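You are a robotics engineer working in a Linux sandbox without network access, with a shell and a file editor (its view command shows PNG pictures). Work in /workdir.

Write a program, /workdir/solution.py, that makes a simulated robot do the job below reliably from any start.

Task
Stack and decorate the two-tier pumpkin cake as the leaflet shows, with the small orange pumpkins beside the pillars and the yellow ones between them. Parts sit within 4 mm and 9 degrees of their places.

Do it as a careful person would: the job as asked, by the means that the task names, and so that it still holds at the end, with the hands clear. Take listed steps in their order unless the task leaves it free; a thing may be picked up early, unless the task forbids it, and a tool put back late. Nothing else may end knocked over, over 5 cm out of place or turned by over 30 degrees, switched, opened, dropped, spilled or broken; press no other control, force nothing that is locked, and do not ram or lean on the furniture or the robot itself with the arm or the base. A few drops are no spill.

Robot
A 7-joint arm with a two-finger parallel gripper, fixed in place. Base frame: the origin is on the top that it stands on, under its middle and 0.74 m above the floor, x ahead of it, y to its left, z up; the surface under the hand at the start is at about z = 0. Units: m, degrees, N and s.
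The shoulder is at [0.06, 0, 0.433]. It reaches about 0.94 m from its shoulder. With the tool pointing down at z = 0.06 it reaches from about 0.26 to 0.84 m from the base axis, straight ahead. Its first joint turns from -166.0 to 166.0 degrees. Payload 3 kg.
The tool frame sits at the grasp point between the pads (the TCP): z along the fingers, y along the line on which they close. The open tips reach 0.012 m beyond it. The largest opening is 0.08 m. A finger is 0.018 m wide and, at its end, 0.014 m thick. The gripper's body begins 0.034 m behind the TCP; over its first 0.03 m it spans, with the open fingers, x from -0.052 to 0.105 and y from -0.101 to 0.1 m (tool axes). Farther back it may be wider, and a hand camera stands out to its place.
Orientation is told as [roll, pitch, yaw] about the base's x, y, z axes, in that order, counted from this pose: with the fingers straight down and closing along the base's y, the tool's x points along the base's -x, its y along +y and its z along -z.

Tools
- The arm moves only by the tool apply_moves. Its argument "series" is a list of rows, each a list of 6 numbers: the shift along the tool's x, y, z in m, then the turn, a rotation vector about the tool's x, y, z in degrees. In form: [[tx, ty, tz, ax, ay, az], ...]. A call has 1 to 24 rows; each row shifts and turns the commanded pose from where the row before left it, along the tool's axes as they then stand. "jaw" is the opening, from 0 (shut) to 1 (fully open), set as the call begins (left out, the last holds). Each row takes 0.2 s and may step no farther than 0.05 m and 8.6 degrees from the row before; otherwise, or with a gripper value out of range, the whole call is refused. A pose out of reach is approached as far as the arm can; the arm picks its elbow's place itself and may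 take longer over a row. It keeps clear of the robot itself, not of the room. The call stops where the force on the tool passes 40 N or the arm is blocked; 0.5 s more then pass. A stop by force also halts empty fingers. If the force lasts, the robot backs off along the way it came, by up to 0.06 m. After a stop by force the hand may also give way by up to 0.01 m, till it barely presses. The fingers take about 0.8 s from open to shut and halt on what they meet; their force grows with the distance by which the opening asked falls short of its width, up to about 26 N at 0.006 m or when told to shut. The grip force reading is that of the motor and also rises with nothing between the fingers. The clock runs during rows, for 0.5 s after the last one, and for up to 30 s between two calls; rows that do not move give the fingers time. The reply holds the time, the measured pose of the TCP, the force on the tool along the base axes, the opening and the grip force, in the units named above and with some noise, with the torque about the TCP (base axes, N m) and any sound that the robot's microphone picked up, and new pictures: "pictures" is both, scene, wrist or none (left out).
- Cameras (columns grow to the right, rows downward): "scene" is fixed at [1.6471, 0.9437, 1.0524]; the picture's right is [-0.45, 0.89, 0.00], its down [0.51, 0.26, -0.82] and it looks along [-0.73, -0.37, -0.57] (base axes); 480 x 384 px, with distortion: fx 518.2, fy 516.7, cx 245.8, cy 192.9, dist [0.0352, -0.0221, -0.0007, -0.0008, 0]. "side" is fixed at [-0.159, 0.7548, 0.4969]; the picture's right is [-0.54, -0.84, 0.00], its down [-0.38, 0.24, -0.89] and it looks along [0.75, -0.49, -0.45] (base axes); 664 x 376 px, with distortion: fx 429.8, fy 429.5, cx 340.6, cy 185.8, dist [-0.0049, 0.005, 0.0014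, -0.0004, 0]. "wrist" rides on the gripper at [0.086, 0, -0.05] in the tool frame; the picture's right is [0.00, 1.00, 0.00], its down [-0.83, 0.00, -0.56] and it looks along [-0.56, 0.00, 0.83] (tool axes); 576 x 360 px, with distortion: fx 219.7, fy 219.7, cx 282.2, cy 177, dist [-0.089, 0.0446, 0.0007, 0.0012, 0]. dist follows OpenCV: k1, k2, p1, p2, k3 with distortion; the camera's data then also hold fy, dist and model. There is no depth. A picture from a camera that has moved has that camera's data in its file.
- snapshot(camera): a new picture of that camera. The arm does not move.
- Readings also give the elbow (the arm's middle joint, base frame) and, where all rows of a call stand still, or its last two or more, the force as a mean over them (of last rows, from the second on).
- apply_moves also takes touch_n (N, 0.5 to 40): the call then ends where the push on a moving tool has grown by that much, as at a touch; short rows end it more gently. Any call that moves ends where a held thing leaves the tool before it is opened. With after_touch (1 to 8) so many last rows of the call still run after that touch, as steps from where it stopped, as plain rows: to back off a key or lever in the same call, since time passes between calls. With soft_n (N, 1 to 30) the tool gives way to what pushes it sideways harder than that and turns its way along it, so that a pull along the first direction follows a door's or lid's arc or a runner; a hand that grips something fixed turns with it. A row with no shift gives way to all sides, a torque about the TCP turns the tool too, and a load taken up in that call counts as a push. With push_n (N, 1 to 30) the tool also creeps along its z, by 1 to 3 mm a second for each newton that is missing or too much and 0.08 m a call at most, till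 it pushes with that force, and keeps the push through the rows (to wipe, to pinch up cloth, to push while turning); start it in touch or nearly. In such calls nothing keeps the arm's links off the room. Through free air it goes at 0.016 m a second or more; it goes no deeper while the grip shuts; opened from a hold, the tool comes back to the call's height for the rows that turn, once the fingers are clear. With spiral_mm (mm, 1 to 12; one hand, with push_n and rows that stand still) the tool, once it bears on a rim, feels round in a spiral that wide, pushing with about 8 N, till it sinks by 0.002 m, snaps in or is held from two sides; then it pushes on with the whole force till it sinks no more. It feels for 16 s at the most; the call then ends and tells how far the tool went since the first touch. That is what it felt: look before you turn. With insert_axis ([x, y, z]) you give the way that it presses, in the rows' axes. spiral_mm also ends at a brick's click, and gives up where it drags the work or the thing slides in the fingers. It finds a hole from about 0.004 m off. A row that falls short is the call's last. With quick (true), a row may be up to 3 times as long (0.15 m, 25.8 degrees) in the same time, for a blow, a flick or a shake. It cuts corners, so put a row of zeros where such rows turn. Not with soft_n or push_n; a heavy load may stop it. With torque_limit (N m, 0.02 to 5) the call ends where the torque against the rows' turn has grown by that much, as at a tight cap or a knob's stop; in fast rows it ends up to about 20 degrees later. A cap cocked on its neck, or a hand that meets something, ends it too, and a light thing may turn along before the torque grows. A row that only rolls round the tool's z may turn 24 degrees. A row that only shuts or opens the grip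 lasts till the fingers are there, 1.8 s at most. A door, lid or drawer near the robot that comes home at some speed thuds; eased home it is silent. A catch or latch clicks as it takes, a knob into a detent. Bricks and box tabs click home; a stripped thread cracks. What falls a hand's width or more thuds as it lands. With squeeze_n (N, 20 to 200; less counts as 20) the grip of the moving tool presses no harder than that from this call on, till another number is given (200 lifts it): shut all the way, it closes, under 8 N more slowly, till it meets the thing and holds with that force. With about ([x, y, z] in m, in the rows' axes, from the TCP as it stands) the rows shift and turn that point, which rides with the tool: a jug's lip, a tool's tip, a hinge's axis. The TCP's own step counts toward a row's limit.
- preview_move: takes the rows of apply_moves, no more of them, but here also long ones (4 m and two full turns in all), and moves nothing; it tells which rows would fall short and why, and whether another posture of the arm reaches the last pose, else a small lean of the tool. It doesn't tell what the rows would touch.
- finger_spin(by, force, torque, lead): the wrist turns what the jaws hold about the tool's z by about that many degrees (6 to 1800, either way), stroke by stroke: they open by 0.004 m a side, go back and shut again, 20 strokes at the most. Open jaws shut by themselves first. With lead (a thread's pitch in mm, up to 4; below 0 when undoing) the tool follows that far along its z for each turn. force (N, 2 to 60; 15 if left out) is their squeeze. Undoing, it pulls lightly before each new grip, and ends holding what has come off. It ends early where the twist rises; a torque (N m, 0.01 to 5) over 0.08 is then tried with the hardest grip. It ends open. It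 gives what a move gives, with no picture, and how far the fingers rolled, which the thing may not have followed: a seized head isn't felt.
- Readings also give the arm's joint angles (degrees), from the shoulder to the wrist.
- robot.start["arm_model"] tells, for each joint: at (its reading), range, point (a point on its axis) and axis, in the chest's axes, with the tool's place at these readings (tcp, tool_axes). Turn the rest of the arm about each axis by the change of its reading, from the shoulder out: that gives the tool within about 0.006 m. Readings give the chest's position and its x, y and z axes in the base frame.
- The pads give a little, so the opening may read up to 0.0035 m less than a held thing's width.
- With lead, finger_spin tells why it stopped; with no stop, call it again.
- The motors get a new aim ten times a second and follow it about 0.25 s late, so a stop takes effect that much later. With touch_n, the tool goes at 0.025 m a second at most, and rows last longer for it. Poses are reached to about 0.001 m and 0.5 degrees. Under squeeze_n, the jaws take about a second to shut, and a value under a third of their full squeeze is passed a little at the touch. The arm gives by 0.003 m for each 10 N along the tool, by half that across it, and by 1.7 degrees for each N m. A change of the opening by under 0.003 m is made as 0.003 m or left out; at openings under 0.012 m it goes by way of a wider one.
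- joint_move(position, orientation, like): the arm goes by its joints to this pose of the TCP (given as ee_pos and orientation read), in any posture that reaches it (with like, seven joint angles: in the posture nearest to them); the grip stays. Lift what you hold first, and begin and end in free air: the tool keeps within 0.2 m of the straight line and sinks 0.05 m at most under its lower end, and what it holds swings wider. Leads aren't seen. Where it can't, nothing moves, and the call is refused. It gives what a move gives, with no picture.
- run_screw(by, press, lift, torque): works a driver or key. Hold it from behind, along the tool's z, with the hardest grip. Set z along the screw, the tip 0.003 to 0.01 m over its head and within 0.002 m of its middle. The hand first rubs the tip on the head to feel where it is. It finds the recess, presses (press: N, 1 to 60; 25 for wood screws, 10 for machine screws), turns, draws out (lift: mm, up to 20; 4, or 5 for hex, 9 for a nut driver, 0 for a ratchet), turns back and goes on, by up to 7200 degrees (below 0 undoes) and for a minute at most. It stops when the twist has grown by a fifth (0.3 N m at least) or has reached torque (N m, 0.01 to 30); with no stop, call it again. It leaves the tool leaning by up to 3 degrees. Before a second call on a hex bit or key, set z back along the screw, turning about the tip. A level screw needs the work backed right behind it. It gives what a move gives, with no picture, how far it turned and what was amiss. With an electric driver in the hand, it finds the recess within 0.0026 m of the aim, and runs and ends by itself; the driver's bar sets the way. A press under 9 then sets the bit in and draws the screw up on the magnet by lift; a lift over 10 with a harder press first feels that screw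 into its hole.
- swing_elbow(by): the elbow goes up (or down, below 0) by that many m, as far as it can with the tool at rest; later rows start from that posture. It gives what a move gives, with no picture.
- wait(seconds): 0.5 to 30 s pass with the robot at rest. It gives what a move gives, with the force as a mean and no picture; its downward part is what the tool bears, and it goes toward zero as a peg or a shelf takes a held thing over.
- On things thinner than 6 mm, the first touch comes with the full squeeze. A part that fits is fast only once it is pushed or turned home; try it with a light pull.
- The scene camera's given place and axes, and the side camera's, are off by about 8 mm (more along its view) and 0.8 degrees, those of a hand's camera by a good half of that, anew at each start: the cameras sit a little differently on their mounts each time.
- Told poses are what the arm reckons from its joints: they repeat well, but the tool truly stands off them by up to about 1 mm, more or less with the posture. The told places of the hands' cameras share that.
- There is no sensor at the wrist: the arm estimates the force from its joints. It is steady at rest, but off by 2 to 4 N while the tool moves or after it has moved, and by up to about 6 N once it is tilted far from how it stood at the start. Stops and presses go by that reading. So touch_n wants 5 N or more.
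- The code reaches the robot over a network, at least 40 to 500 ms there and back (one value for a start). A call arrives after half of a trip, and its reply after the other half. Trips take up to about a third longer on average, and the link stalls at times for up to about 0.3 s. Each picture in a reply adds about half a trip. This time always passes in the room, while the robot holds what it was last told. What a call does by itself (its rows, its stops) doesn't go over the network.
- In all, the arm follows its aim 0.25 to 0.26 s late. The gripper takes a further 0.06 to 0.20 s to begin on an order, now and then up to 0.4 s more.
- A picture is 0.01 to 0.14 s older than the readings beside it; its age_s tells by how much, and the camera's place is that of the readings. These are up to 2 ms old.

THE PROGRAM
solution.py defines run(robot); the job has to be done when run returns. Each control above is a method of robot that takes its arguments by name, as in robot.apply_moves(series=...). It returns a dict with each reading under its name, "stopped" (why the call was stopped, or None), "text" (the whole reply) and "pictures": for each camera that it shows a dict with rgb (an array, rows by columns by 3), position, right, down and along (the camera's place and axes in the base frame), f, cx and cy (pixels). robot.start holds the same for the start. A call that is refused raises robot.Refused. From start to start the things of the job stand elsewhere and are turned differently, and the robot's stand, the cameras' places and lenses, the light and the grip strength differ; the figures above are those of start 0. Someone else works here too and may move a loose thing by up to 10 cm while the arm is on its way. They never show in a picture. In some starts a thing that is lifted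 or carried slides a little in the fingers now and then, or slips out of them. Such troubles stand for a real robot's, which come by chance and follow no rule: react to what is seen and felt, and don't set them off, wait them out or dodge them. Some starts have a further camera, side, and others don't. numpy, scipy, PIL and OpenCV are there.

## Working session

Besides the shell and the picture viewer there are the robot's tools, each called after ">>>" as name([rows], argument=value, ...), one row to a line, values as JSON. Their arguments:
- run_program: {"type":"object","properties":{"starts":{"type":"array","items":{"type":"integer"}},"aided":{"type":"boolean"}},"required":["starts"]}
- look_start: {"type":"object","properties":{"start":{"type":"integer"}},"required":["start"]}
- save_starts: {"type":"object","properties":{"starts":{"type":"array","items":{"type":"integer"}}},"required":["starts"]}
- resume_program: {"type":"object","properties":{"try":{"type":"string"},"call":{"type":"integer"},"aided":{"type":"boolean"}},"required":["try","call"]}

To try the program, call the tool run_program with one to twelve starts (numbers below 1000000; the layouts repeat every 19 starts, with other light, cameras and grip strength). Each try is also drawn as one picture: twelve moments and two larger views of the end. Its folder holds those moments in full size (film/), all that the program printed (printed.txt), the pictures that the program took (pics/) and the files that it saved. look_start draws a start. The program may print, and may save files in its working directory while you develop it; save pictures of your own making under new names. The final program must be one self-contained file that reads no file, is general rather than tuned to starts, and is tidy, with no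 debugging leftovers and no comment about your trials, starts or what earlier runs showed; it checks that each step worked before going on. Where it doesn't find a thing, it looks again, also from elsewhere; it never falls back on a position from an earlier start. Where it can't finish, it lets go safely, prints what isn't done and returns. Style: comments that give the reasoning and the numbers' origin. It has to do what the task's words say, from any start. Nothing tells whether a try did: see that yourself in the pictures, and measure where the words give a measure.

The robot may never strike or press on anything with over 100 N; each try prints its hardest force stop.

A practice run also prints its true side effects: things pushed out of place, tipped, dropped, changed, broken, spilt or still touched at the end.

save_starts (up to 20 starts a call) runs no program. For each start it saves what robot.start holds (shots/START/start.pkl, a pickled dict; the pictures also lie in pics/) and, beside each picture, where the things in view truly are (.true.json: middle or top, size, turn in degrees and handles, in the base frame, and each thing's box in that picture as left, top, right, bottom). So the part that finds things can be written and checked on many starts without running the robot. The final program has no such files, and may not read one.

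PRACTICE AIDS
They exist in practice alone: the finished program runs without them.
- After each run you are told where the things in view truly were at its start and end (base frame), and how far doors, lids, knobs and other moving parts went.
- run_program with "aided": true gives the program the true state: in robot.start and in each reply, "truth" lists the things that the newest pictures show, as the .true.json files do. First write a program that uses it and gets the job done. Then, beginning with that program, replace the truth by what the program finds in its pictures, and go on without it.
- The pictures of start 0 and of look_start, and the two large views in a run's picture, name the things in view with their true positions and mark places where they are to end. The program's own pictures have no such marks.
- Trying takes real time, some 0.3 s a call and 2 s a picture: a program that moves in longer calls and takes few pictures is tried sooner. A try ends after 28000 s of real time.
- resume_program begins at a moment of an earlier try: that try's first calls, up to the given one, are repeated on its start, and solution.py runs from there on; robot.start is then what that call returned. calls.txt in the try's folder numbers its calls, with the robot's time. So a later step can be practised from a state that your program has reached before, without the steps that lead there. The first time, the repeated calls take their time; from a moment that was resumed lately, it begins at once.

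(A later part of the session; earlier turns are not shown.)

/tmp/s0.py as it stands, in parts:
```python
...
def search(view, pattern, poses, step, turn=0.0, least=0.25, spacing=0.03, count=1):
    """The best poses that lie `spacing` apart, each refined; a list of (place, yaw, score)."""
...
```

View /workdir/dev/a.png

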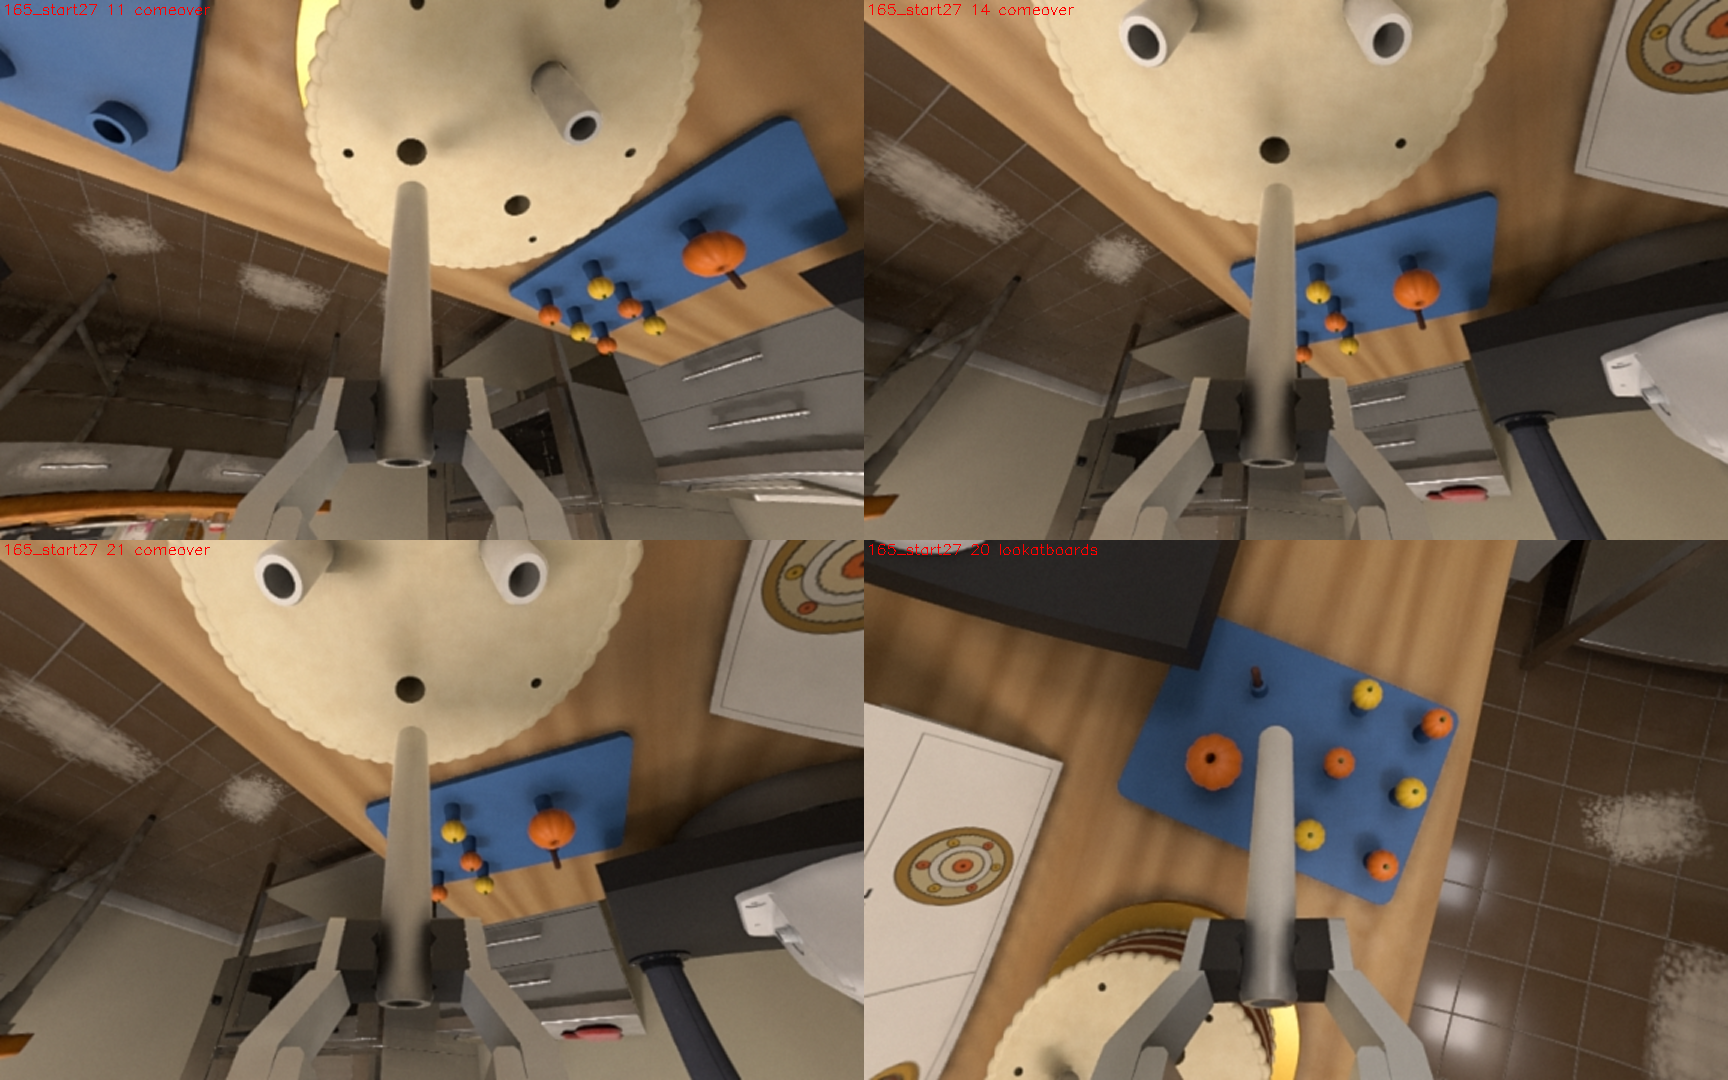

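```bash
cd /workdir/runs; sed -n 108,120p 165_start14/all.txt | cut -c1-170; cat 165_start14/printed.txt | head; grep -l "left the tool" */log.txt | head -30; grep -h "left the tool" 15*/log.txt 16*/log.txt | cut -c1-120; ls | tail -30
```

```text
108 joint 0  174.4 [0.4707, 0.1677, 0.1965] [0.0, 15.0, -60.1] [-0.5, 0.1, 0.1] 0.0398 0.1 
109 joint 0  176.9 [0.1049, 0.395, 0.1959] [0.1, 15.2, 75.3] [0.4, 0.3, -0.8] 0.0398 0.1 
110 joint 0  178.1 [0.1056, 0.395, 0.1082] [0.0, 15.0, 75.1] [-0.2, 2.0, -0.5] 0.0398 0.1 
111 apply 1  178.8 [0.1054, 0.3949, 0.1083] [0.0, 14.9, 75.1] [0.0, 2.2, -0.6] 0.0398 0.0 
112 apply 2  179.9 [0.1032, 0.3853, 0.0748] [0.0, 15.0, 75.1] [1.6, 2.1, -1.3] 0.0398 0.2 
113 apply 4  181.2 [0.1016, 0.3797, 0.0511] [0.0, 14.9, 75.1] [0.0, 1.4, 0.1] 0.0398 0.1 
114 apply 3 jaw 0.0000 182.6 [0.1016, 0.3796, 0.0511] [0.0, 14.9, 75.1] [0.0, 1.4, 0.2] 0.024 40.5 
115 apply 4  184.0 [0.1016, 0.3793, 0.0731] [0.0, 14.9, 75.1] [1.9, 0.3, -2.1] 0.024 40.1 
116 apply 3  185.1 [0.1013, 0.3797, 0.1225] [0.0, 15.0, 75.1] [1.0, 1.6, -1.0] 0.024 40.2 
117 joint 0  186.6 [0.1719, 0.4048, 0.1276] [0.6, 14.8, 70.8] [0.4, 1.0, -2.2] 0.0 31.1 the held thing left the tool; the comman
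118 joint 0  189.3 [0.4728, 0.2826, 0.4132] [0.2, 18.0, 75.3] [1.7, 1.4, -1.8] 0.0 31.0 
119 apply 1  190.8 [0.4733, 0.2817, 0.4133] [0.2, 18.0, 75.3] [1.8, 2.1, -2.2] 0.0 30.4 
120 joint 0  192.5 [0.49, 0.2886, 0.2327] [0.0, 18.3, 59.9] [0.6, 0.6, -0.8] 0.0 31.2 
TROUBLE come_over the thing is not in the fingers
TROUBLE pick no orange pumpkin was found within reach
TROUBLE pick no orange pumpkin was found within reach
TROUBLE pick no orange pumpkin was found within reach
TROUBLE pick no orange pumpkin was found within reach
Stopped: no orange pumpkin was found within reach. Not done: orange pumpkin, yellow pumpkin, yellow pumpkin, yellow pumpkin, large pumpkin, cinnamon stick, small tier
084_start0/log.txt
084_start9/log.txt
092_start0/log.txt
092_start11/log.txt
092_start12/log.txt
092_start2/log.txt
092_start9/log.txt
119_start11/log.txt
120_start11/log.txt
121_start11/log.txt
122_start2/log.txt
124_start11/log.txt
126_start11/log.txt
127_start11/log.txt
128_start11/log.txt
129_start11/log.txt
130_start11/log.txt
132_start11/log.txt
134_start0/log.txt
137_start11/log.txt
138_start0/log.txt
143_start11/log.txt
146_start11/log.txt
147_start11/log.txt
148_start2/log.txt
149_start2/log.txt
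151_start2/log.txt
152_start11/log.txt
153_start11/log.txt
154_start11/log.txt
   78 c32    STOP apply_moves stopped in row 1: the held thing left the tool; the commanded pose is  [1.9, -1.3, 1.9]
  129 c80    STOP apply_moves stopped in row 1: the held thing left the tool; the commanded pose is  [1.0, -0.1, -0.3]
  582 c14    STOP apply_moves stopped in row 1: the held thing left the tool; the commanded pose is  [1.7, 0.9, 1.7]
  591 c20    STOP apply_moves stopped in row 1: the held thing left the tool; the commanded pose is  [1.7, 0.7, 2.2]
  595 c22    STOP apply_moves stopped in row 1: the held thing left the tool; the commanded pose is  [0.5, 0.7, 2.9]
  604 c28    STOP apply_moves stopped in row 1: the held thing left the tool; the commanded pose is  [1.7, -0.5, 1.2]
  614 c34    STOP apply_moves stopped in row 1: the held thing left the tool; the commanded pose is  [2.6, 0.0, 3.2]
  624 c40    STOP apply_moves stopped in row 1: the held thing left the tool; the commanded pose is  [2.6, 0.2, 3.2]
  634 c46    STOP apply_moves stopped in row 1: the held thing left the tool; the commanded pose is  [1.9, 0.9, 1.6]
  644 c52    STOP apply_moves stopped in row 1: the held thing left the tool; the commanded pose is  [1.1, 0.2, 2.3]
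  654 c58    STOP apply_moves stopped in row 1: the held thing left the tool; the commanded pose is  [0.4, 1.2, 0.9]
  664 c64    STOP apply_moves stopped in row 1: the held thing left the tool; the commanded pose is  [2.1, 0.4, 1.6]
  525 c26    STOP apply_moves stopped in row 1: the held thing left the tool; the commanded pose is  [6.7, 2.4, 0.3]
  620 c73    STOP apply_moves stopped in row 3: the held thing left the tool; the commanded pose is  [7.2, 1.6, 0.2]
  584 c16    STOP apply_moves stopped in row 1: the held thing left the tool; the commanded pose is  [1.1, 0.6, 2.4]
  601 c28    STOP apply_moves stopped in row 1: the held thing left the tool; the commanded pose is  [0.7, 0.8, 1.4]
  610 c34    STOP apply_moves stopped in row 1: the held thing left the tool; the commanded pose is  [2.0, 0.1, 0.8]
  618 c40    STOP apply_moves stopped in row 1: the held thing left the tool; the commanded pose is  [2.1, 0.5, 1.4]
  627 c46    STOP apply_moves stopped in row 1: the held thing left the tool; the commanded pose is  [1.7, 1.1, 1.4]
  635 c52    STOP apply_moves stopped in row 1: the held thing left the tool; the commanded pose is  [1.7, 1.6, 0.8]
  644 c58    STOP apply_moves stopped in row 1: the held thing left the tool; the commanded pose is  [0.4, 1.3, 2.6]
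  653 c64    STOP apply_moves stopped in row 1: the held thing left the tool; the commanded pose is  [1.0, 1.1, 0.6]
  665 c72    STOP apply_moves stopped in row 1: the held thing left the tool; the commanded pose is  [1.0, 1.7, 2.0]
  670 c76    STOP apply_moves stopped in row 1: the held thing left the tool; the commanded pose is  [0.6, 1.3, 1.4]
  678 c82    STOP apply_moves stopped in row 1: the held thing left the tool; the commanded pose is  [1.1, 0.6, 2.1]
  690 c90    STOP apply_moves stopped in row 1: the held thing left the tool; the commanded pose is  [0.8, 0.8, 2.7]
  695 c94    STOP apply_moves stopped in row 1: the held thing left the tool; the commanded pose is  [1.2, 1.3, 2.1]
  712 c106    STOP apply_moves stopped in row 1: the held thing left the tool; the commanded pose is  [0.8, 0.8, 1.8]
  721 c112    STOP apply_moves stopped in row 1: the held thing left the tool; the commanded pose is  [1.2, 1.2, 4.0]
  730 c118    STOP apply_moves stopped in row 1: the held thing left the tool; the commanded pose is  [1.7, -0.1, 2.7]
  738 c124    STOP apply_moves stopped in row 1: the held thing left the tool; the commanded pose is  [1.8, 1.2, 3.5]
  747 c130    STOP apply_moves stopped in row 1: the held thing left the tool; the commanded pose is  [1.8, 1.0, 2.3]
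  755 c136    STOP apply_moves stopped in row 1: the held thing left the tool; the commanded pose is  [2.9, 0.2, 4.0]
  770 c144    STOP apply_moves stopped in row 1: the held thing left the tool; the commanded pose is  [0.9, 0.5, 3.3]
  775 c148    STOP apply_moves stopped in row 1: the held thing left the tool; the commanded pose is  [1.3, 1.8, 1.5]
  785 c154    STOP apply_moves stopped in row 1: the held thing left the tool; the commanded pose is  [2.4, 1.0, 2.1]
  800 c162    STOP apply_moves stopped in row 1: the held thing left the tool; the commanded pose is  [2.4, 1.0, 3.8]
  805 c166    STOP apply_moves stopped in row 1: the held thing left the tool; the commanded pose is  [1.9, 1.4, 3.2]
  816 c172    STOP apply_moves stopped in row 1: the held thing left the tool; the commanded pose is  [3.3, 0.6, 4.2]
  836 c184    STOP apply_moves stopped in row 1: the held thing left the tool; the commanded pose is  [1.6, 1.5, 3.3]
  846 c190    STOP apply_moves stopped in row 1: the held thing left the tool; the commanded pose is  [1.9, 0.8, 3.3]
  857 c196    STOP apply_moves stopped in row 1: the held thing left the tool; the commanded pose is  [2.0, 1.0, 3.2]
  865 c202    STOP apply_moves stopped in row 1: the held thing left the tool; the commanded pose is  [1.6, 1.0, 2.6]
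  874 c208    STOP apply_moves stopped in row 1: the held thing left the tool; the commanded pose is  [1.7, 1.6, 2.7]
  882 c214    STOP apply_moves stopped in row 1: the held thing left the tool; the commanded pose is  [2.0, 0.9, 2.9]
  891 c220    STOP apply_moves stopped in row 1: the held thing left the tool; the commanded pose is  [1.3, 1.6, 1.9]
  899 c226    STOP apply_moves stopped in row 1: the held thing left the tool; the commanded pose is  [2.1, 0.7, 3.4]
  908 c232    STOP apply_moves stopped in row 1: the held thing left the tool; the commanded pose is  [1.8, 1.4, 3.3]
  912 c234    STOP apply_moves stopped in row 1: the held thing left the tool; the commanded pose is  [1.7, 1.2, 3.1]
  914 c236    STOP apply_moves stopped in row 1: the held thing left the tool; the commanded pose is  [1.7, 1.3, 3.2]
  917 c238    STOP apply_moves stopped in row 1: the held thing left the tool; the commanded pose is  [3.2, 1.2, 3.3]
  584 c16    STOP apply_moves stopped in row 1: the held thing left the tool; the commanded pose is  [0.2, 1.9, 1.4]
  594 c22    STOP apply_moves stopped in row 1: the held thing left the tool; the commanded pose is  [1.8, 0.8, 1.4]
  624 c40    STOP apply_moves stopped in row 1: the held thing left the tool; the commanded pose is  [1.8, 1.1, 1.1]
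  639 c48    STOP apply_moves stopped in row 1: the held thing left the tool; the commanded pose is  [1.7, 1.0, 0.8]
  643 c52    STOP apply_moves stopped in row 1: the held thing left the tool; the commanded pose is  [1.6, 0.0, 0.4]
  653 c58    STOP apply_moves stopped in row 1: the held thing left the tool; the commanded pose is  [1.7, 1.6, 2.0]
  168 c97    STOP apply_moves stopped in row 1: the held thing left the tool; the commanded pose is  [-1.0, -1.2, 0.1]
  174 c101    STOP apply_moves stopped in row 1: the held thing left the tool; the commanded pose is  [-3.2, -2.1, 0.4]
  258 c145    STOP apply_moves stopped in row 1: the held thing left the tool; the commanded pose is  [-3.1, -1.6, 0.3]
  266 c151    STOP apply_moves stopped in row 1: the held thing left the tool; the commanded pose is  [-2.4, -0.8, 1.9]
  332 c187    STOP apply_moves stopped in row 1: the held thing left the tool; the commanded pose is  [-2.8, -1.1, 1.5]
  334 c189    STOP apply_moves stopped in row 1: the held thing left the tool; the commanded pose is  [-2.8, 1.1, 2.4]
  142 c75    STOP apply_moves stopped in row 1: the held thing left the tool; the commanded pose is  [-2.1, -3.4, -2.4]
  148 c79    STOP apply_moves stopped in row 1: the held thing left the tool; the commanded pose is  [-1.9, -4.1, -1.5]
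  220 c115    STOP apply_moves stopped in row 1: the held thing left the tool; the commanded pose is  [-2.6, -2.8, -2.9]
  227 c119    STOP apply_moves stopped in row 1: the held thing left the tool; the commanded pose is  [-1.9, -3.4, -3.1]
  300 c155    STOP apply_moves stopped in row 1: the held thing left the tool; the commanded pose is  [-1.0, -3.7, -2.4]
  307 c159    STOP apply_moves stopped in row 1: the held thing left the tool; the commanded pose is  [-1.9, -3.4, -1.3]
  129 c78    STOP apply_moves stopped in row 1: the held thing left the tool; the commanded pose is  [1.1, -0.1, -2.9]
  140 c75    STOP apply_moves stopped in row 1: the held thing left the tool; the commanded pose is  [-2.0, 0.0, -1.5]
  146 c79    STOP apply_moves stopped in row 1: the held thing left the tool; the commanded pose is  [-2.0, -0.5, -3.2]
  218 c115    STOP apply_moves stopped in row 1: the held thing left the tool; the commanded pose is  [-2.3, -0.8, -2.2]
  222 c117    STOP apply_moves stopped in row 1: the held thing left the tool; the commanded pose is  [-2.9, -0.7, -2.6]
  224 c119    STOP apply_moves stopped in row 1: the held thing left the tool; the commanded pose is  [-2.9, -0.7, -2.0]
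  292 c153    STOP apply_moves stopped in row 1: the held thing left the tool; the commanded pose is  [-1.4, 0.4, -3.4]
  299 c157    STOP apply_moves stopped in row 1: the held thing left the tool; the commanded pose is  [-0.6, -0.3, -2.6]
  112 c75    STOP apply_moves stopped in row 1: the held thing left the tool; the commanded pose is  [0.6, -1.9, 0.3]
  118 c79    STOP apply_moves stopped in row 1: the held thing left the tool; the commanded pose is  [1.0, -1.3, -0.2]
  176 c115    STOP apply_moves stopped in row 1: the held thing left the tool; the commanded pose is  [0.9, -2.0, -3.3]
  181 c119    STOP apply_moves stopped in row 1: the held thing left the tool; the commanded pose is  [1.7, -1.8, -3.1]
  237 c152    STOP apply_moves stopped in row 1: the held thing left the tool; the commanded pose is  [2.1, -1.3, -2.8]
  243 c156    STOP apply_moves stopped in row 1: the held thing left the tool; the commanded pose is  [1.7, -1.7, 0.1]
  126 c79    STOP apply_moves stopped in row 1: the held thing left the tool; the commanded pose is  [0.4, -2.3, -3.9]
  436 c269    STOP apply_moves stopped in row 1: the held thing left the tool; the commanded pose is  [-1.0, -0.1, -2.6]
  522 c281    STOP apply_moves stopped in row 3: the held thing left the tool; the commanded pose is  [-2.6, -3.6, -1.3]
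  530 c287    STOP apply_moves stopped in row 3: the held thing left the tool; the commanded pose is  [-3.2, -2.3, -2.7]
  541 c294    STOP apply_moves stopped in row 4: the held thing left the tool; the commanded pose is  [-2.2, -3.4, -1.7]
  314 c175    STOP apply_moves stopped in row 3: the held thing left the tool; the commanded pose is  [-0.8, -1.3, -0.8]
  501 c275    STOP apply_moves stopped in row 3: the held thing left the tool; the commanded pose is  [-1.2, 0.2, -3.2]
  510 c281    STOP apply_moves stopped in row 3: the held thing left the tool; the commanded pose is  [-1.2, -0.6, -2.9]
  513 c283    STOP apply_moves stopped in row 1: the held thing left the tool; the commanded pose is  [-2.1, -0.6, -0.6]
  518 c287    STOP apply_moves stopped in row 8: the held thing left the tool; the commanded pose is  [-1.4, -1.0, -2.6]
  406 c277    STOP apply_moves stopped in row 2: the held thing left the tool; the commanded pose is  [1.8, -2.2, -1.0]
  583 c15    STOP apply_moves stopped in row 1: the held thing left the tool; the commanded pose is  [1.0, 0.8, 1.0]
  589 c19    STOP apply_moves stopped in row 1: the held thing left the tool; the commanded pose is  [0.4, 0.6, 1.7]
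  601 c27    STOP apply_moves stopped in row 1: the held thing left the tool; the commanded pose is  [0.9, 1.5, 1.3]
  614 c36    STOP apply_moves stopped in row 1: the held thing left the tool; the commanded pose is  [0.2, -0.1, 1.5]
  618 c39    STOP apply_moves stopped in row 1: the held thing left the tool; the commanded pose is  [0.1, 0.5, 1.1]
  635 c51    STOP apply_moves stopped in row 1: the held thing left the tool; the commanded pose is  [1.7, 0.3, 1.8]
  648 c60    STOP apply_moves stopped in row 1: the held thing left the tool; the commanded pose is  [1.1, 1.3, 2.7]
  658 c68    STOP apply_moves stopped in row 1: the held thing left the tool; the commanded pose is  [1.4, 1.4, 2.1]
  702 c99    STOP apply_moves stopped in row 1: the held thing left the tool; the commanded pose is  [2.2, 1.1, 2.6]
  708 c103    STOP apply_moves stopped in row 1: the held thing left the tool; the commanded pose is  [2.0, 1.3, 2.4]
  714 c107    STOP apply_moves stopped in row 1: the held thing left the tool; the commanded pose is  [1.2, 1.2, 2.5]
  719 c111    STOP apply_moves stopped in row 1: the held thing left the tool; the commanded pose is  [0.9, 0.4, 2.8]
  742 c127    STOP apply_moves stopped in row 1: the held thing left the tool; the commanded pose is  [2.5, 0.5, 3.0]
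  759 c139    STOP apply_moves stopped in row 1: the held thing left the tool; the commanded pose is  [0.8, 1.2, 2.8]
< truncated lines 158-240 >
...ow 1: the held thing left the tool; the commanded pose is  [1.7, 1.0, 2.0]
  899 c239    STOP apply_moves stopped in row 1: the held thing left the tool; the commanded pose is  [2.0, 1.2, 2.2]
  904 c243    STOP apply_moves stopped in row 1: the held thing left the tool; the commanded pose is  [1.6, 1.3, 2.2]
  910 c247    STOP apply_moves stopped in row 1: the held thing left the tool; the commanded pose is  [2.1, 1.2, 2.6]
  916 c251    STOP apply_moves stopped in row 1: the held thing left the tool; the commanded pose is  [1.9, 1.5, 2.8]
  921 c255    STOP apply_moves stopped in row 1: the held thing left the tool; the commanded pose is  [2.5, 1.5, 3.2]
  927 c259    STOP apply_moves stopped in row 1: the held thing left the tool; the commanded pose is  [1.4, 1.5, 3.0]
  932 c263    STOP apply_moves stopped in row 1: the held thing left the tool; the commanded pose is  [1.6, 1.2, 2.7]
  938 c267    STOP apply_moves stopped in row 1: the held thing left the tool; the commanded pose is  [1.8, 1.2, 2.6]
  944 c271    STOP apply_moves stopped in row 1: the held thing left the tool; the commanded pose is  [1.5, 1.4, 2.7]
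  949 c275    STOP apply_moves stopped in row 1: the held thing left the tool; the commanded pose is  [1.0, 1.4, 2.4]
  955 c279    STOP apply_moves stopped in row 1: the held thing left the tool; the commanded pose is  [0.8, 1.4, 2.3]
  961 c283    STOP apply_moves stopped in row 1: the held thing left the tool; the commanded pose is  [2.0, 0.5, 3.0]
  967 c287    STOP apply_moves stopped in row 1: the held thing left the tool; the commanded pose is  [1.9, 0.7, 2.9]
  972 c291    STOP apply_moves stopped in row 1: the held thing left the tool; the commanded pose is  [1.9, 0.6, 2.8]
  983 c299    STOP apply_moves stopped in row 1: the held thing left the tool; the commanded pose is  [1.9, 1.3, 2.3]
  989 c303    STOP apply_moves stopped in row 1: the held thing left the tool; the commanded pose is  [1.7, 1.8, 2.1]
  994 c307    STOP apply_moves stopped in row 1: the held thing left the tool; the commanded pose is  [2.1, 1.4, 1.7]
 1000 c311    STOP apply_moves stopped in row 1: the held thing left the tool; the commanded pose is  [1.9, 1.6, 3.0]
 1006 c315    STOP apply_moves stopped in row 1: the held thing left the tool; the commanded pose is  [1.6, 1.1, 3.2]
 1011 c319    STOP apply_moves stopped in row 1: the held thing left the tool; the commanded pose is  [1.8, 1.6, 3.3]
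 1017 c323    STOP apply_moves stopped in row 1: the held thing left the tool; the commanded pose is  [1.9, 1.5, 3.0]
 1022 c327    STOP apply_moves stopped in row 1: the held thing left the tool; the commanded pose is  [1.5, 1.2, 2.7]
 1028 c331    STOP apply_moves stopped in row 1: the held thing left the tool; the commanded pose is  [1.5, 1.5, 3.0]
 1033 c335    STOP apply_moves stopped in row 1: the held thing left the tool; the commanded pose is  [2.1, 1.3, 2.4]
 1039 c339    STOP apply_moves stopped in row 1: the held thing left the tool; the commanded pose is  [2.0, 2.3, 2.9]
 1044 c343    STOP apply_moves stopped in row 1: the held thing left the tool; the commanded pose is  [2.3, 1.8, 3.3]
 1050 c347    STOP apply_moves stopped in row 1: the held thing left the tool; the commanded pose is  [2.2, 1.2, 4.0]
 1056 c351    STOP apply_moves stopped in row 1: the held thing left the tool; the commanded pose is  [2.3, 1.1, 3.3]
 1062 c355    STOP apply_moves stopped in row 1: the held thing left the tool; the commanded pose is  [2.3, 1.5, 3.2]
 1068 c359    STOP apply_moves stopped in row 1: the held thing left the tool; the commanded pose is  [1.6, 1.5, 2.5]
 1074 c363    STOP apply_moves stopped in row 1: the held thing left the tool; the commanded pose is  [1.9, 1.9, 2.5]
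 1079 c367    STOP apply_moves stopped in row 1: the held thing left the tool; the commanded pose is  [1.5, 2.1, 3.2]
 1085 c371    STOP apply_moves stopped in row 1: the held thing left the tool; the commanded pose is  [1.7, 1.3, 3.2]
 1090 c375    STOP apply_moves stopped in row 1: the held thing left the tool; the commanded pose is  [2.2, 1.6, 3.5]
 1096 c379    STOP apply_moves stopped in row 1: the held thing left the tool; the commanded pose is  [1.2, 0.5, 2.5]
  506 c42    STOP apply_moves stopped in row 1: the held thing left the tool; the commanded pose is  [3.8, -1.2, -1.0]
  509 c45    STOP apply_moves stopped in row 1: the held thing left the tool; the commanded pose is  [3.5, -1.7, -1.9]
  514 c50    STOP apply_moves stopped in row 3: the held thing left the tool; the commanded pose is  [4.0, -0.4, 0.0]
  539 c73    STOP apply_moves stopped in row 1: the held thing left the tool; the commanded pose is  [3.2, 0.4, -0.5]
  562 c94    STOP apply_moves stopped in row 3: the held thing left the tool; the commanded pose is  [1.4, -0.6, -1.9]
  583 c113    STOP apply_moves stopped in row 1: the held thing left the tool; the commanded pose is  [2.9, -0.8, 0.1]
  592 c121    STOP apply_moves stopped in row 1: the held thing left the tool; the commanded pose is  [1.0, 0.0, 0.2]
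  602 c129    STOP apply_moves stopped in row 1: the held thing left the tool; the commanded pose is  [2.8, -3.7, 0.0]
  606 c133    STOP apply_moves stopped in row 1: the held thing left the tool; the commanded pose is  [1.3, -0.5, 1.1]
  614 c138    STOP apply_moves stopped in row 1: the held thing left the tool; the commanded pose is  [1.1, -0.5, 1.2]
  626 c149    STOP apply_moves stopped in row 1: the held thing left the tool; the commanded pose is  [1.7, 1.2, 0.5]
  632 c154    STOP apply_moves stopped in row 1: the held thing left the tool; the commanded pose is  [2.8, 0.3, 0.3]
  644 c165    STOP apply_moves stopped in row 1: the held thing left the tool; the commanded pose is  [1.6, -1.8, -0.7]
  649 c169    STOP apply_moves stopped in row 1: the held thing left the tool; the commanded pose is  [2.9, -1.5, 1.1]
  654 c173    STOP apply_moves stopped in row 1: the held thing left the tool; the commanded pose is  [2.6, -2.0, 0.9]
  660 c178    STOP apply_moves stopped in row 3: the held thing left the tool; the commanded pose is  [2.9, -1.2, 0.9]
  672 c189    STOP apply_moves stopped in row 1: the held thing left the tool; the commanded pose is  [2.1, -2.3, 0.6]
  678 c194    STOP apply_moves stopped in row 3: the held thing left the tool; the commanded pose is  [2.0, -1.5, 0.5]
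  686 c201    STOP apply_moves stopped in row 1: the held thing left the tool; the commanded pose is  [1.6, -1.7, 0.8]
  704 c217    STOP apply_moves stopped in row 1: the held thing left the tool; the commanded pose is  [1.9, -1.2, 0.2]
  732 c241    STOP apply_moves stopped in row 1: the held thing left the tool; the commanded pose is  [4.1, -0.6, 2.1]
  742 c250    STOP apply_moves stopped in row 1: the held thing left the tool; the commanded pose is  [3.0, -1.5, 1.9]
  745 c253    STOP apply_moves stopped in row 1: the held thing left the tool; the commanded pose is  [2.7, -0.4, 1.4]
  750 c257    STOP apply_moves stopped in row 1: the held thing left the tool; the commanded pose is  [2.4, 0.1, 0.5]
  754 c261    STOP apply_moves stopped in row 1: the held thing left the tool; the commanded pose is  [2.1, -0.5, 2.0]
  764 c269    STOP apply_moves stopped in row 1: the held thing left the tool; the commanded pose is  [2.0, -3.4, 3.1]
  774 c278    STOP apply_moves stopped in row 3: the held thing left the tool; the commanded pose is  [1.9, -3.9, 1.0]
  783 c286    STOP apply_moves stopped in row 2: the held thing left the tool; the commanded pose is  [0.2, -2.2, -0.6]
  790 c293    STOP apply_moves stopped in row 1: the held thing left the tool; the commanded pose is  [0.9, -0.4, 1.2]
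  796 c297    STOP apply_moves stopped in row 1: the held thing left the tool; the commanded pose is  [2.1, -0.7, 0.5]
  588 c19    STOP apply_moves stopped in row 1: the held thing left the tool; the commanded pose is  [0.4, 1.0, 1.5]
  600 c27    STOP apply_moves stopped in row 1: the held thing left the tool; the commanded pose is  [0.5, 0.7, 0.7]
  612 c35    STOP apply_moves stopped in row 1: the held thing left the tool; the commanded pose is  [1.4, 0.8, 2.7]
  623 c43    STOP apply_moves stopped in row 1: the held thing left the tool; the commanded pose is  [1.7, 0.4, 1.5]
  636 c52    STOP apply_moves stopped in row 1: the held thing left the tool; the commanded pose is  [1.4, 1.9, 2.5]
  645 c59    STOP apply_moves stopped in row 1: the held thing left the tool; the commanded pose is  [1.5, 0.1, 2.0]
  658 c67    STOP apply_moves stopped in row 1: the held thing left the tool; the commanded pose is  [2.0, 0.7, 1.4]
  683 c83    STOP apply_moves stopped in row 1: the held thing left the tool; the commanded pose is  [0.8, 1.7, 0.8]
  709 c99    STOP apply_moves stopped in row 1: the held thing left the tool; the commanded pose is  [2.1, 1.4, 2.1]
  721 c107    STOP apply_moves stopped in row 1: the held thing left the tool; the commanded pose is  [0.6, 1.0, 3.3]
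  734 c115    STOP apply_moves stopped in row 1: the held thing left the tool; the commanded pose is  [0.5, 1.6, 0.2]
  745 c123    STOP apply_moves stopped in row 1: the held thing left the tool; the commanded pose is  [1.8, 1.5, 1.4]
  757 c131    STOP apply_moves stopped in row 1: the held thing left the tool; the commanded pose is  [2.3, 0.9, 2.6]
  769 c139    STOP apply_moves stopped in row 1: the held thing left the tool; the commanded pose is  [1.9, 1.3, 3.2]
  780 c147    STOP apply_moves stopped in row 1: the held thing left the tool; the commanded pose is  [2.3, 1.2, 2.4]
  791 c155    STOP apply_moves stopped in row 1: the held thing left the tool; the commanded pose is  [2.1, 0.9, 1.8]
  803 c163    STOP apply_moves stopped in row 1: the held thing left the tool; the commanded pose is  [1.9, 1.2, 2.5]
  816 c171    STOP apply_moves stopped in row 1: the held thing left the tool; the commanded pose is  [2.7, 1.6, 3.4]
  828 c179    STOP apply_moves stopped in row 1: the held thing left the tool; the commanded pose is  [1.9, 1.1, 2.7]
  842 c187    STOP apply_moves stopped in row 1: the held thing left the tool; the commanded pose is  [1.8, 1.3, 2.5]
  855 c195    STOP apply_moves stopped in row 1: the held thing left the tool; the commanded pose is  [3.0, 1.8, 2.5]
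  590 c20    STOP apply_moves stopped in row 1: the held thing left the tool; the commanded pose is  [0.5, 1.3, 1.4]
  596 c24    STOP apply_moves stopped in row 1: the held thing left the tool; the commanded pose is  [0.9, 1.4, 2.3]
  599 c27    STOP apply_moves stopped in row 1: the held thing left the tool; the commanded pose is  [1.0, 0.2, 1.3]
  605 c31    STOP apply_moves stopped in row 1: the held thing left the tool; the commanded pose is  [1.5, 0.2, 1.8]
  611 c35    STOP apply_moves stopped in row 1: the held thing left the tool; the commanded pose is  [1.9, 0.2, 1.7]
  618 c40    STOP apply_moves stopped in row 1: the held thing left the tool; the commanded pose is  [1.5, 0.2, 1.7]
  623 c44    STOP apply_moves stopped in row 1: the held thing left the tool; the commanded pose is  [2.2, 1.3, 2.6]
  634 c52    STOP apply_moves stopped in row 1: the held thing left the tool; the commanded pose is  [1.0, 0.7, 1.8]
  639 c56    STOP apply_moves stopped in row 1: the held thing left the tool; the commanded pose is  [2.3, 1.0, 1.0]
  643 c59    STOP apply_moves stopped in row 1: the held thing left the tool; the commanded pose is  [3.2, 0.5, 2.6]
  649 c63    STOP apply_moves stopped in row 1: the held thing left the tool; the commanded pose is  [2.8, 0.7, 2.7]
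  655 c67    STOP apply_moves stopped in row 1: the held thing left the tool; the commanded pose is  [2.3, 0.1, 2.3]
  662 c72    STOP apply_moves stopped in row 1: the held thing left the tool; the commanded pose is  [2.2, 0.3, 1.3]
  668 c76    STOP apply_moves stopped in row 1: the held thing left the tool; the commanded pose is  [2.6, 0.9, 2.3]
  671 c79    STOP apply_moves stopped in row 1: the held thing left the tool; the commanded pose is  [2.1, 0.5, 1.8]
  677 c83    STOP apply_moves stopped in row 1: the held thing left the tool; the commanded pose is  [1.0, 0.3, 2.3]
  684 c87    STOP apply_moves stopped in row 1: the held thing left the tool; the commanded pose is  [1.3, 0.8, 2.1]
  719 c111    STOP apply_moves stopped in row 1: the held thing left the tool; the commanded pose is  [1.2, 1.3, 2.3]
  750 c131    STOP apply_moves stopped in row 1: the held thing left the tool; the commanded pose is  [2.1, 1.4, 2.3]
  761 c139    STOP apply_moves stopped in row 1: the held thing left the tool; the commanded pose is  [1.1, 1.2, 2.7]
  778 c151    STOP apply_moves stopped in row 1: the held thing left the tool; the commanded pose is  [1.5, 2.1, 3.3]
  792 c160    STOP apply_moves stopped in row 1: the held thing left the tool; the commanded pose is  [2.7, 0.8, 2.3]
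  500 c15    STOP apply_moves stopped in row 1: the held thing left the tool; the commanded pose is  [-0.1, -2.3, -1.4]
  509 c23    STOP apply_moves stopped in row 1: the held thing left the tool; the commanded pose is  [-0.3, -1.9, 0.5]
  520 c31    STOP apply_moves stopped in row 1: the held thing left the tool; the commanded pose is  [1.7, -2.3, -2.5]
  530 c39    STOP apply_moves stopped in row 1: the held thing left the tool; the commanded pose is  [0.7, -1.8, -3.2]
  540 c47    STOP apply_moves stopped in row 1: the held thing left the tool; the commanded pose is  [1.7, -3.5, -1.0]
  550 c55    STOP apply_moves stopped in row 1: the held thing left the tool; the commanded pose is  [2.5, -2.4, -2.5]
  555 c60    STOP apply_moves stopped in row 3: the held thing left the tool; the commanded pose is  [1.5, -4.0, -0.6]
  559 c63    STOP apply_moves stopped in row 1: the held thing left the tool; the commanded pose is  [2.4, -3.9, -1.4]
  568 c71    STOP apply_moves stopped in row 1: the held thing left the tool; the commanded pose is  [0.7, -3.2, -0.9]
  667 c155    STOP apply_moves stopped in row 1: the held thing left the tool; the commanded pose is  [0.1, -1.3, -1.3]
  185 c117    STOP joint_move the held thing left the tool; the commanded pose is now the measured o [0.4, 1.0, -2.2]
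  505 c268    STOP apply_moves stopped in row 3: the held thing left the tool; the commanded pose is  [-1.9, -2.8, -2.1]
  621 c324    STOP apply_moves stopped in row 2: the held thing left the tool; the commanded pose is  [-0.9, -2.6, 0.3]
  493 c270    STOP apply_moves stopped in row 3: the held thing left the tool; the commanded pose is  [-1.5, 0.3, -0.6]
  430 c267    STOP apply_moves stopped in row 3: the held thing left the tool; the commanded pose is  [0.6, -2.0, 4.3]
154_start11
155_start11
156_start19
156_start20
156_start22
156_start23
156_start25
156_start26
156_start27
156_start29
157_start14
157_start20
157_start23
157_start25
157_start26
157_start27
158_start11
159_start11
160_start2
161_start11
162_start11
162_start23
163_start11
164_start20
165_start14
165_start23
165_start26
165_start27
165_start30
165_start31
```

```bash
cd /workdir/runs; cat > ../dev/slides.py <<'E'
import glob,re,sys,numpy as np
n=0;bad=[]
for f in sorted(sum([glob.glob(f'/workdir/runs/{p}_start*/log.txt') for p in sys.argv[1:]],[])):
    kind='';k=0
    for l in open(f):
        m=re.search(r' pick (\D+) (0\.\d+)',l)
        if m: kind=m.group(1); w=m.group(2)
        m=re.search(r'c(\d+) come_over \(array\(\[(.*?)\]\), (\d+)',l)
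        if m:
            v=np.array([float(x) for x in m.group(2).split(',')]); n+=1;k+=1
            if np.linalg.norm(v)>2.2 or int(m.group(3))>1: print(f.split('/')[3],'c'+m.group(1),kind,w,v,m.group(3))
        if 'not in the fingers' in l: print(f.split('/')[3],kind,l[:60])
    print(f.split('/')[3][-8:],k,end='; ')
print(n)
E
python ../dev/slides.py 084 092 156 157 165 | cut -c1-260
```

```text
084_start0 c162 orange pumpkin 0.0241 [-1.1 -1.4  0.5] 2
084_start0 yellow pumpkin   439 c277 TROUBLE in stack_tier the thing is not in the fin
4_start0 9; 4_start9 9; 092_start0 yellow pumpkin   430 c265 TROUBLE in stack_tier the thing is not in the fin
2_start0 9; 092_start11 c72 pillar 0.0152 [-2.4  1.   1.5] 0
092_start11 c96 orange pumpkin 0.0238 [-0.1 -0.4  0.2] 2
092_start11 c232 yellow pumpkin 0.0238 [ 0.6 -0.3  0.7] 2
_start11 11; _start12 9; 092_start2 c197 yellow pumpkin 0.0238 [0.2 0.2 3.4] 0
092_start2 c296 large pumpkin 0.0425 [ 1.3  0.3 -1.5] 2
2_start2 11; 092_start5 c71 pillar 0.0156 [-1.8 -0.3  2.3] 1
2_start5 9; 092_start9 yellow pumpkin   422 c267 TROUBLE in stack_tier the thing is not in the fin
2_start9 9; _start19 0; _start20 0; _start22 0; _start23 0; _start25 0; _start26 0; _start27 0; _start29 0; 157_start14 c376 cinnamon stick 0.0055 [ 0.2 -0.1  2.4] 1
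_start14 11; _start20 11; 157_start23 yellow pumpkin   538 c292 TROUBLE in firm_up the small tier is not in the f
_start23 9; 157_start25 c24 pillar 0.0143 [ 4.9  0.1 16.6] 0
157_start25 c45 pillar 0.0143 [ 4.   0.1 16.3] 1
157_start25 orange pumpkin   315 c175 TROUBLE in pick the thing is not in the fingers p
157_start25 c243 yellow pumpkin 0.0241 [1.3 0.3 0.9] 2
_start25 13; 157_start26 yellow pumpkin   518 c286 TROUBLE in firm_up the small tier is not in the f
_start26 9; 157_start27 c24 pillar 0.0154 [-3.   0.7  1.6] 2
157_start27 c156 orange pumpkin 0.0241 [-0.7 -0.2 -0.5] 2
_start27 11; 165_start14 orange pumpkin   187 c117 TROUBLE in come_over the thing is not in the fing
_start14 5; 165_start23 c150 orange pumpkin 0.024 [-1.1  0.3 -0.3] 2
_start23 9; 165_start26 c150 orange pumpkin 0.0241 [-0.5  0.2 -0. ] 2
_start26 11; 165_start27 c71 pillar 0.0154 [-2.7 -0.   1. ] 1
165_start27 c114 pillar 0.0154 [-3.5  0.2  1.9] 1
_start27 4; _start30 11; _start31 11; 191
```

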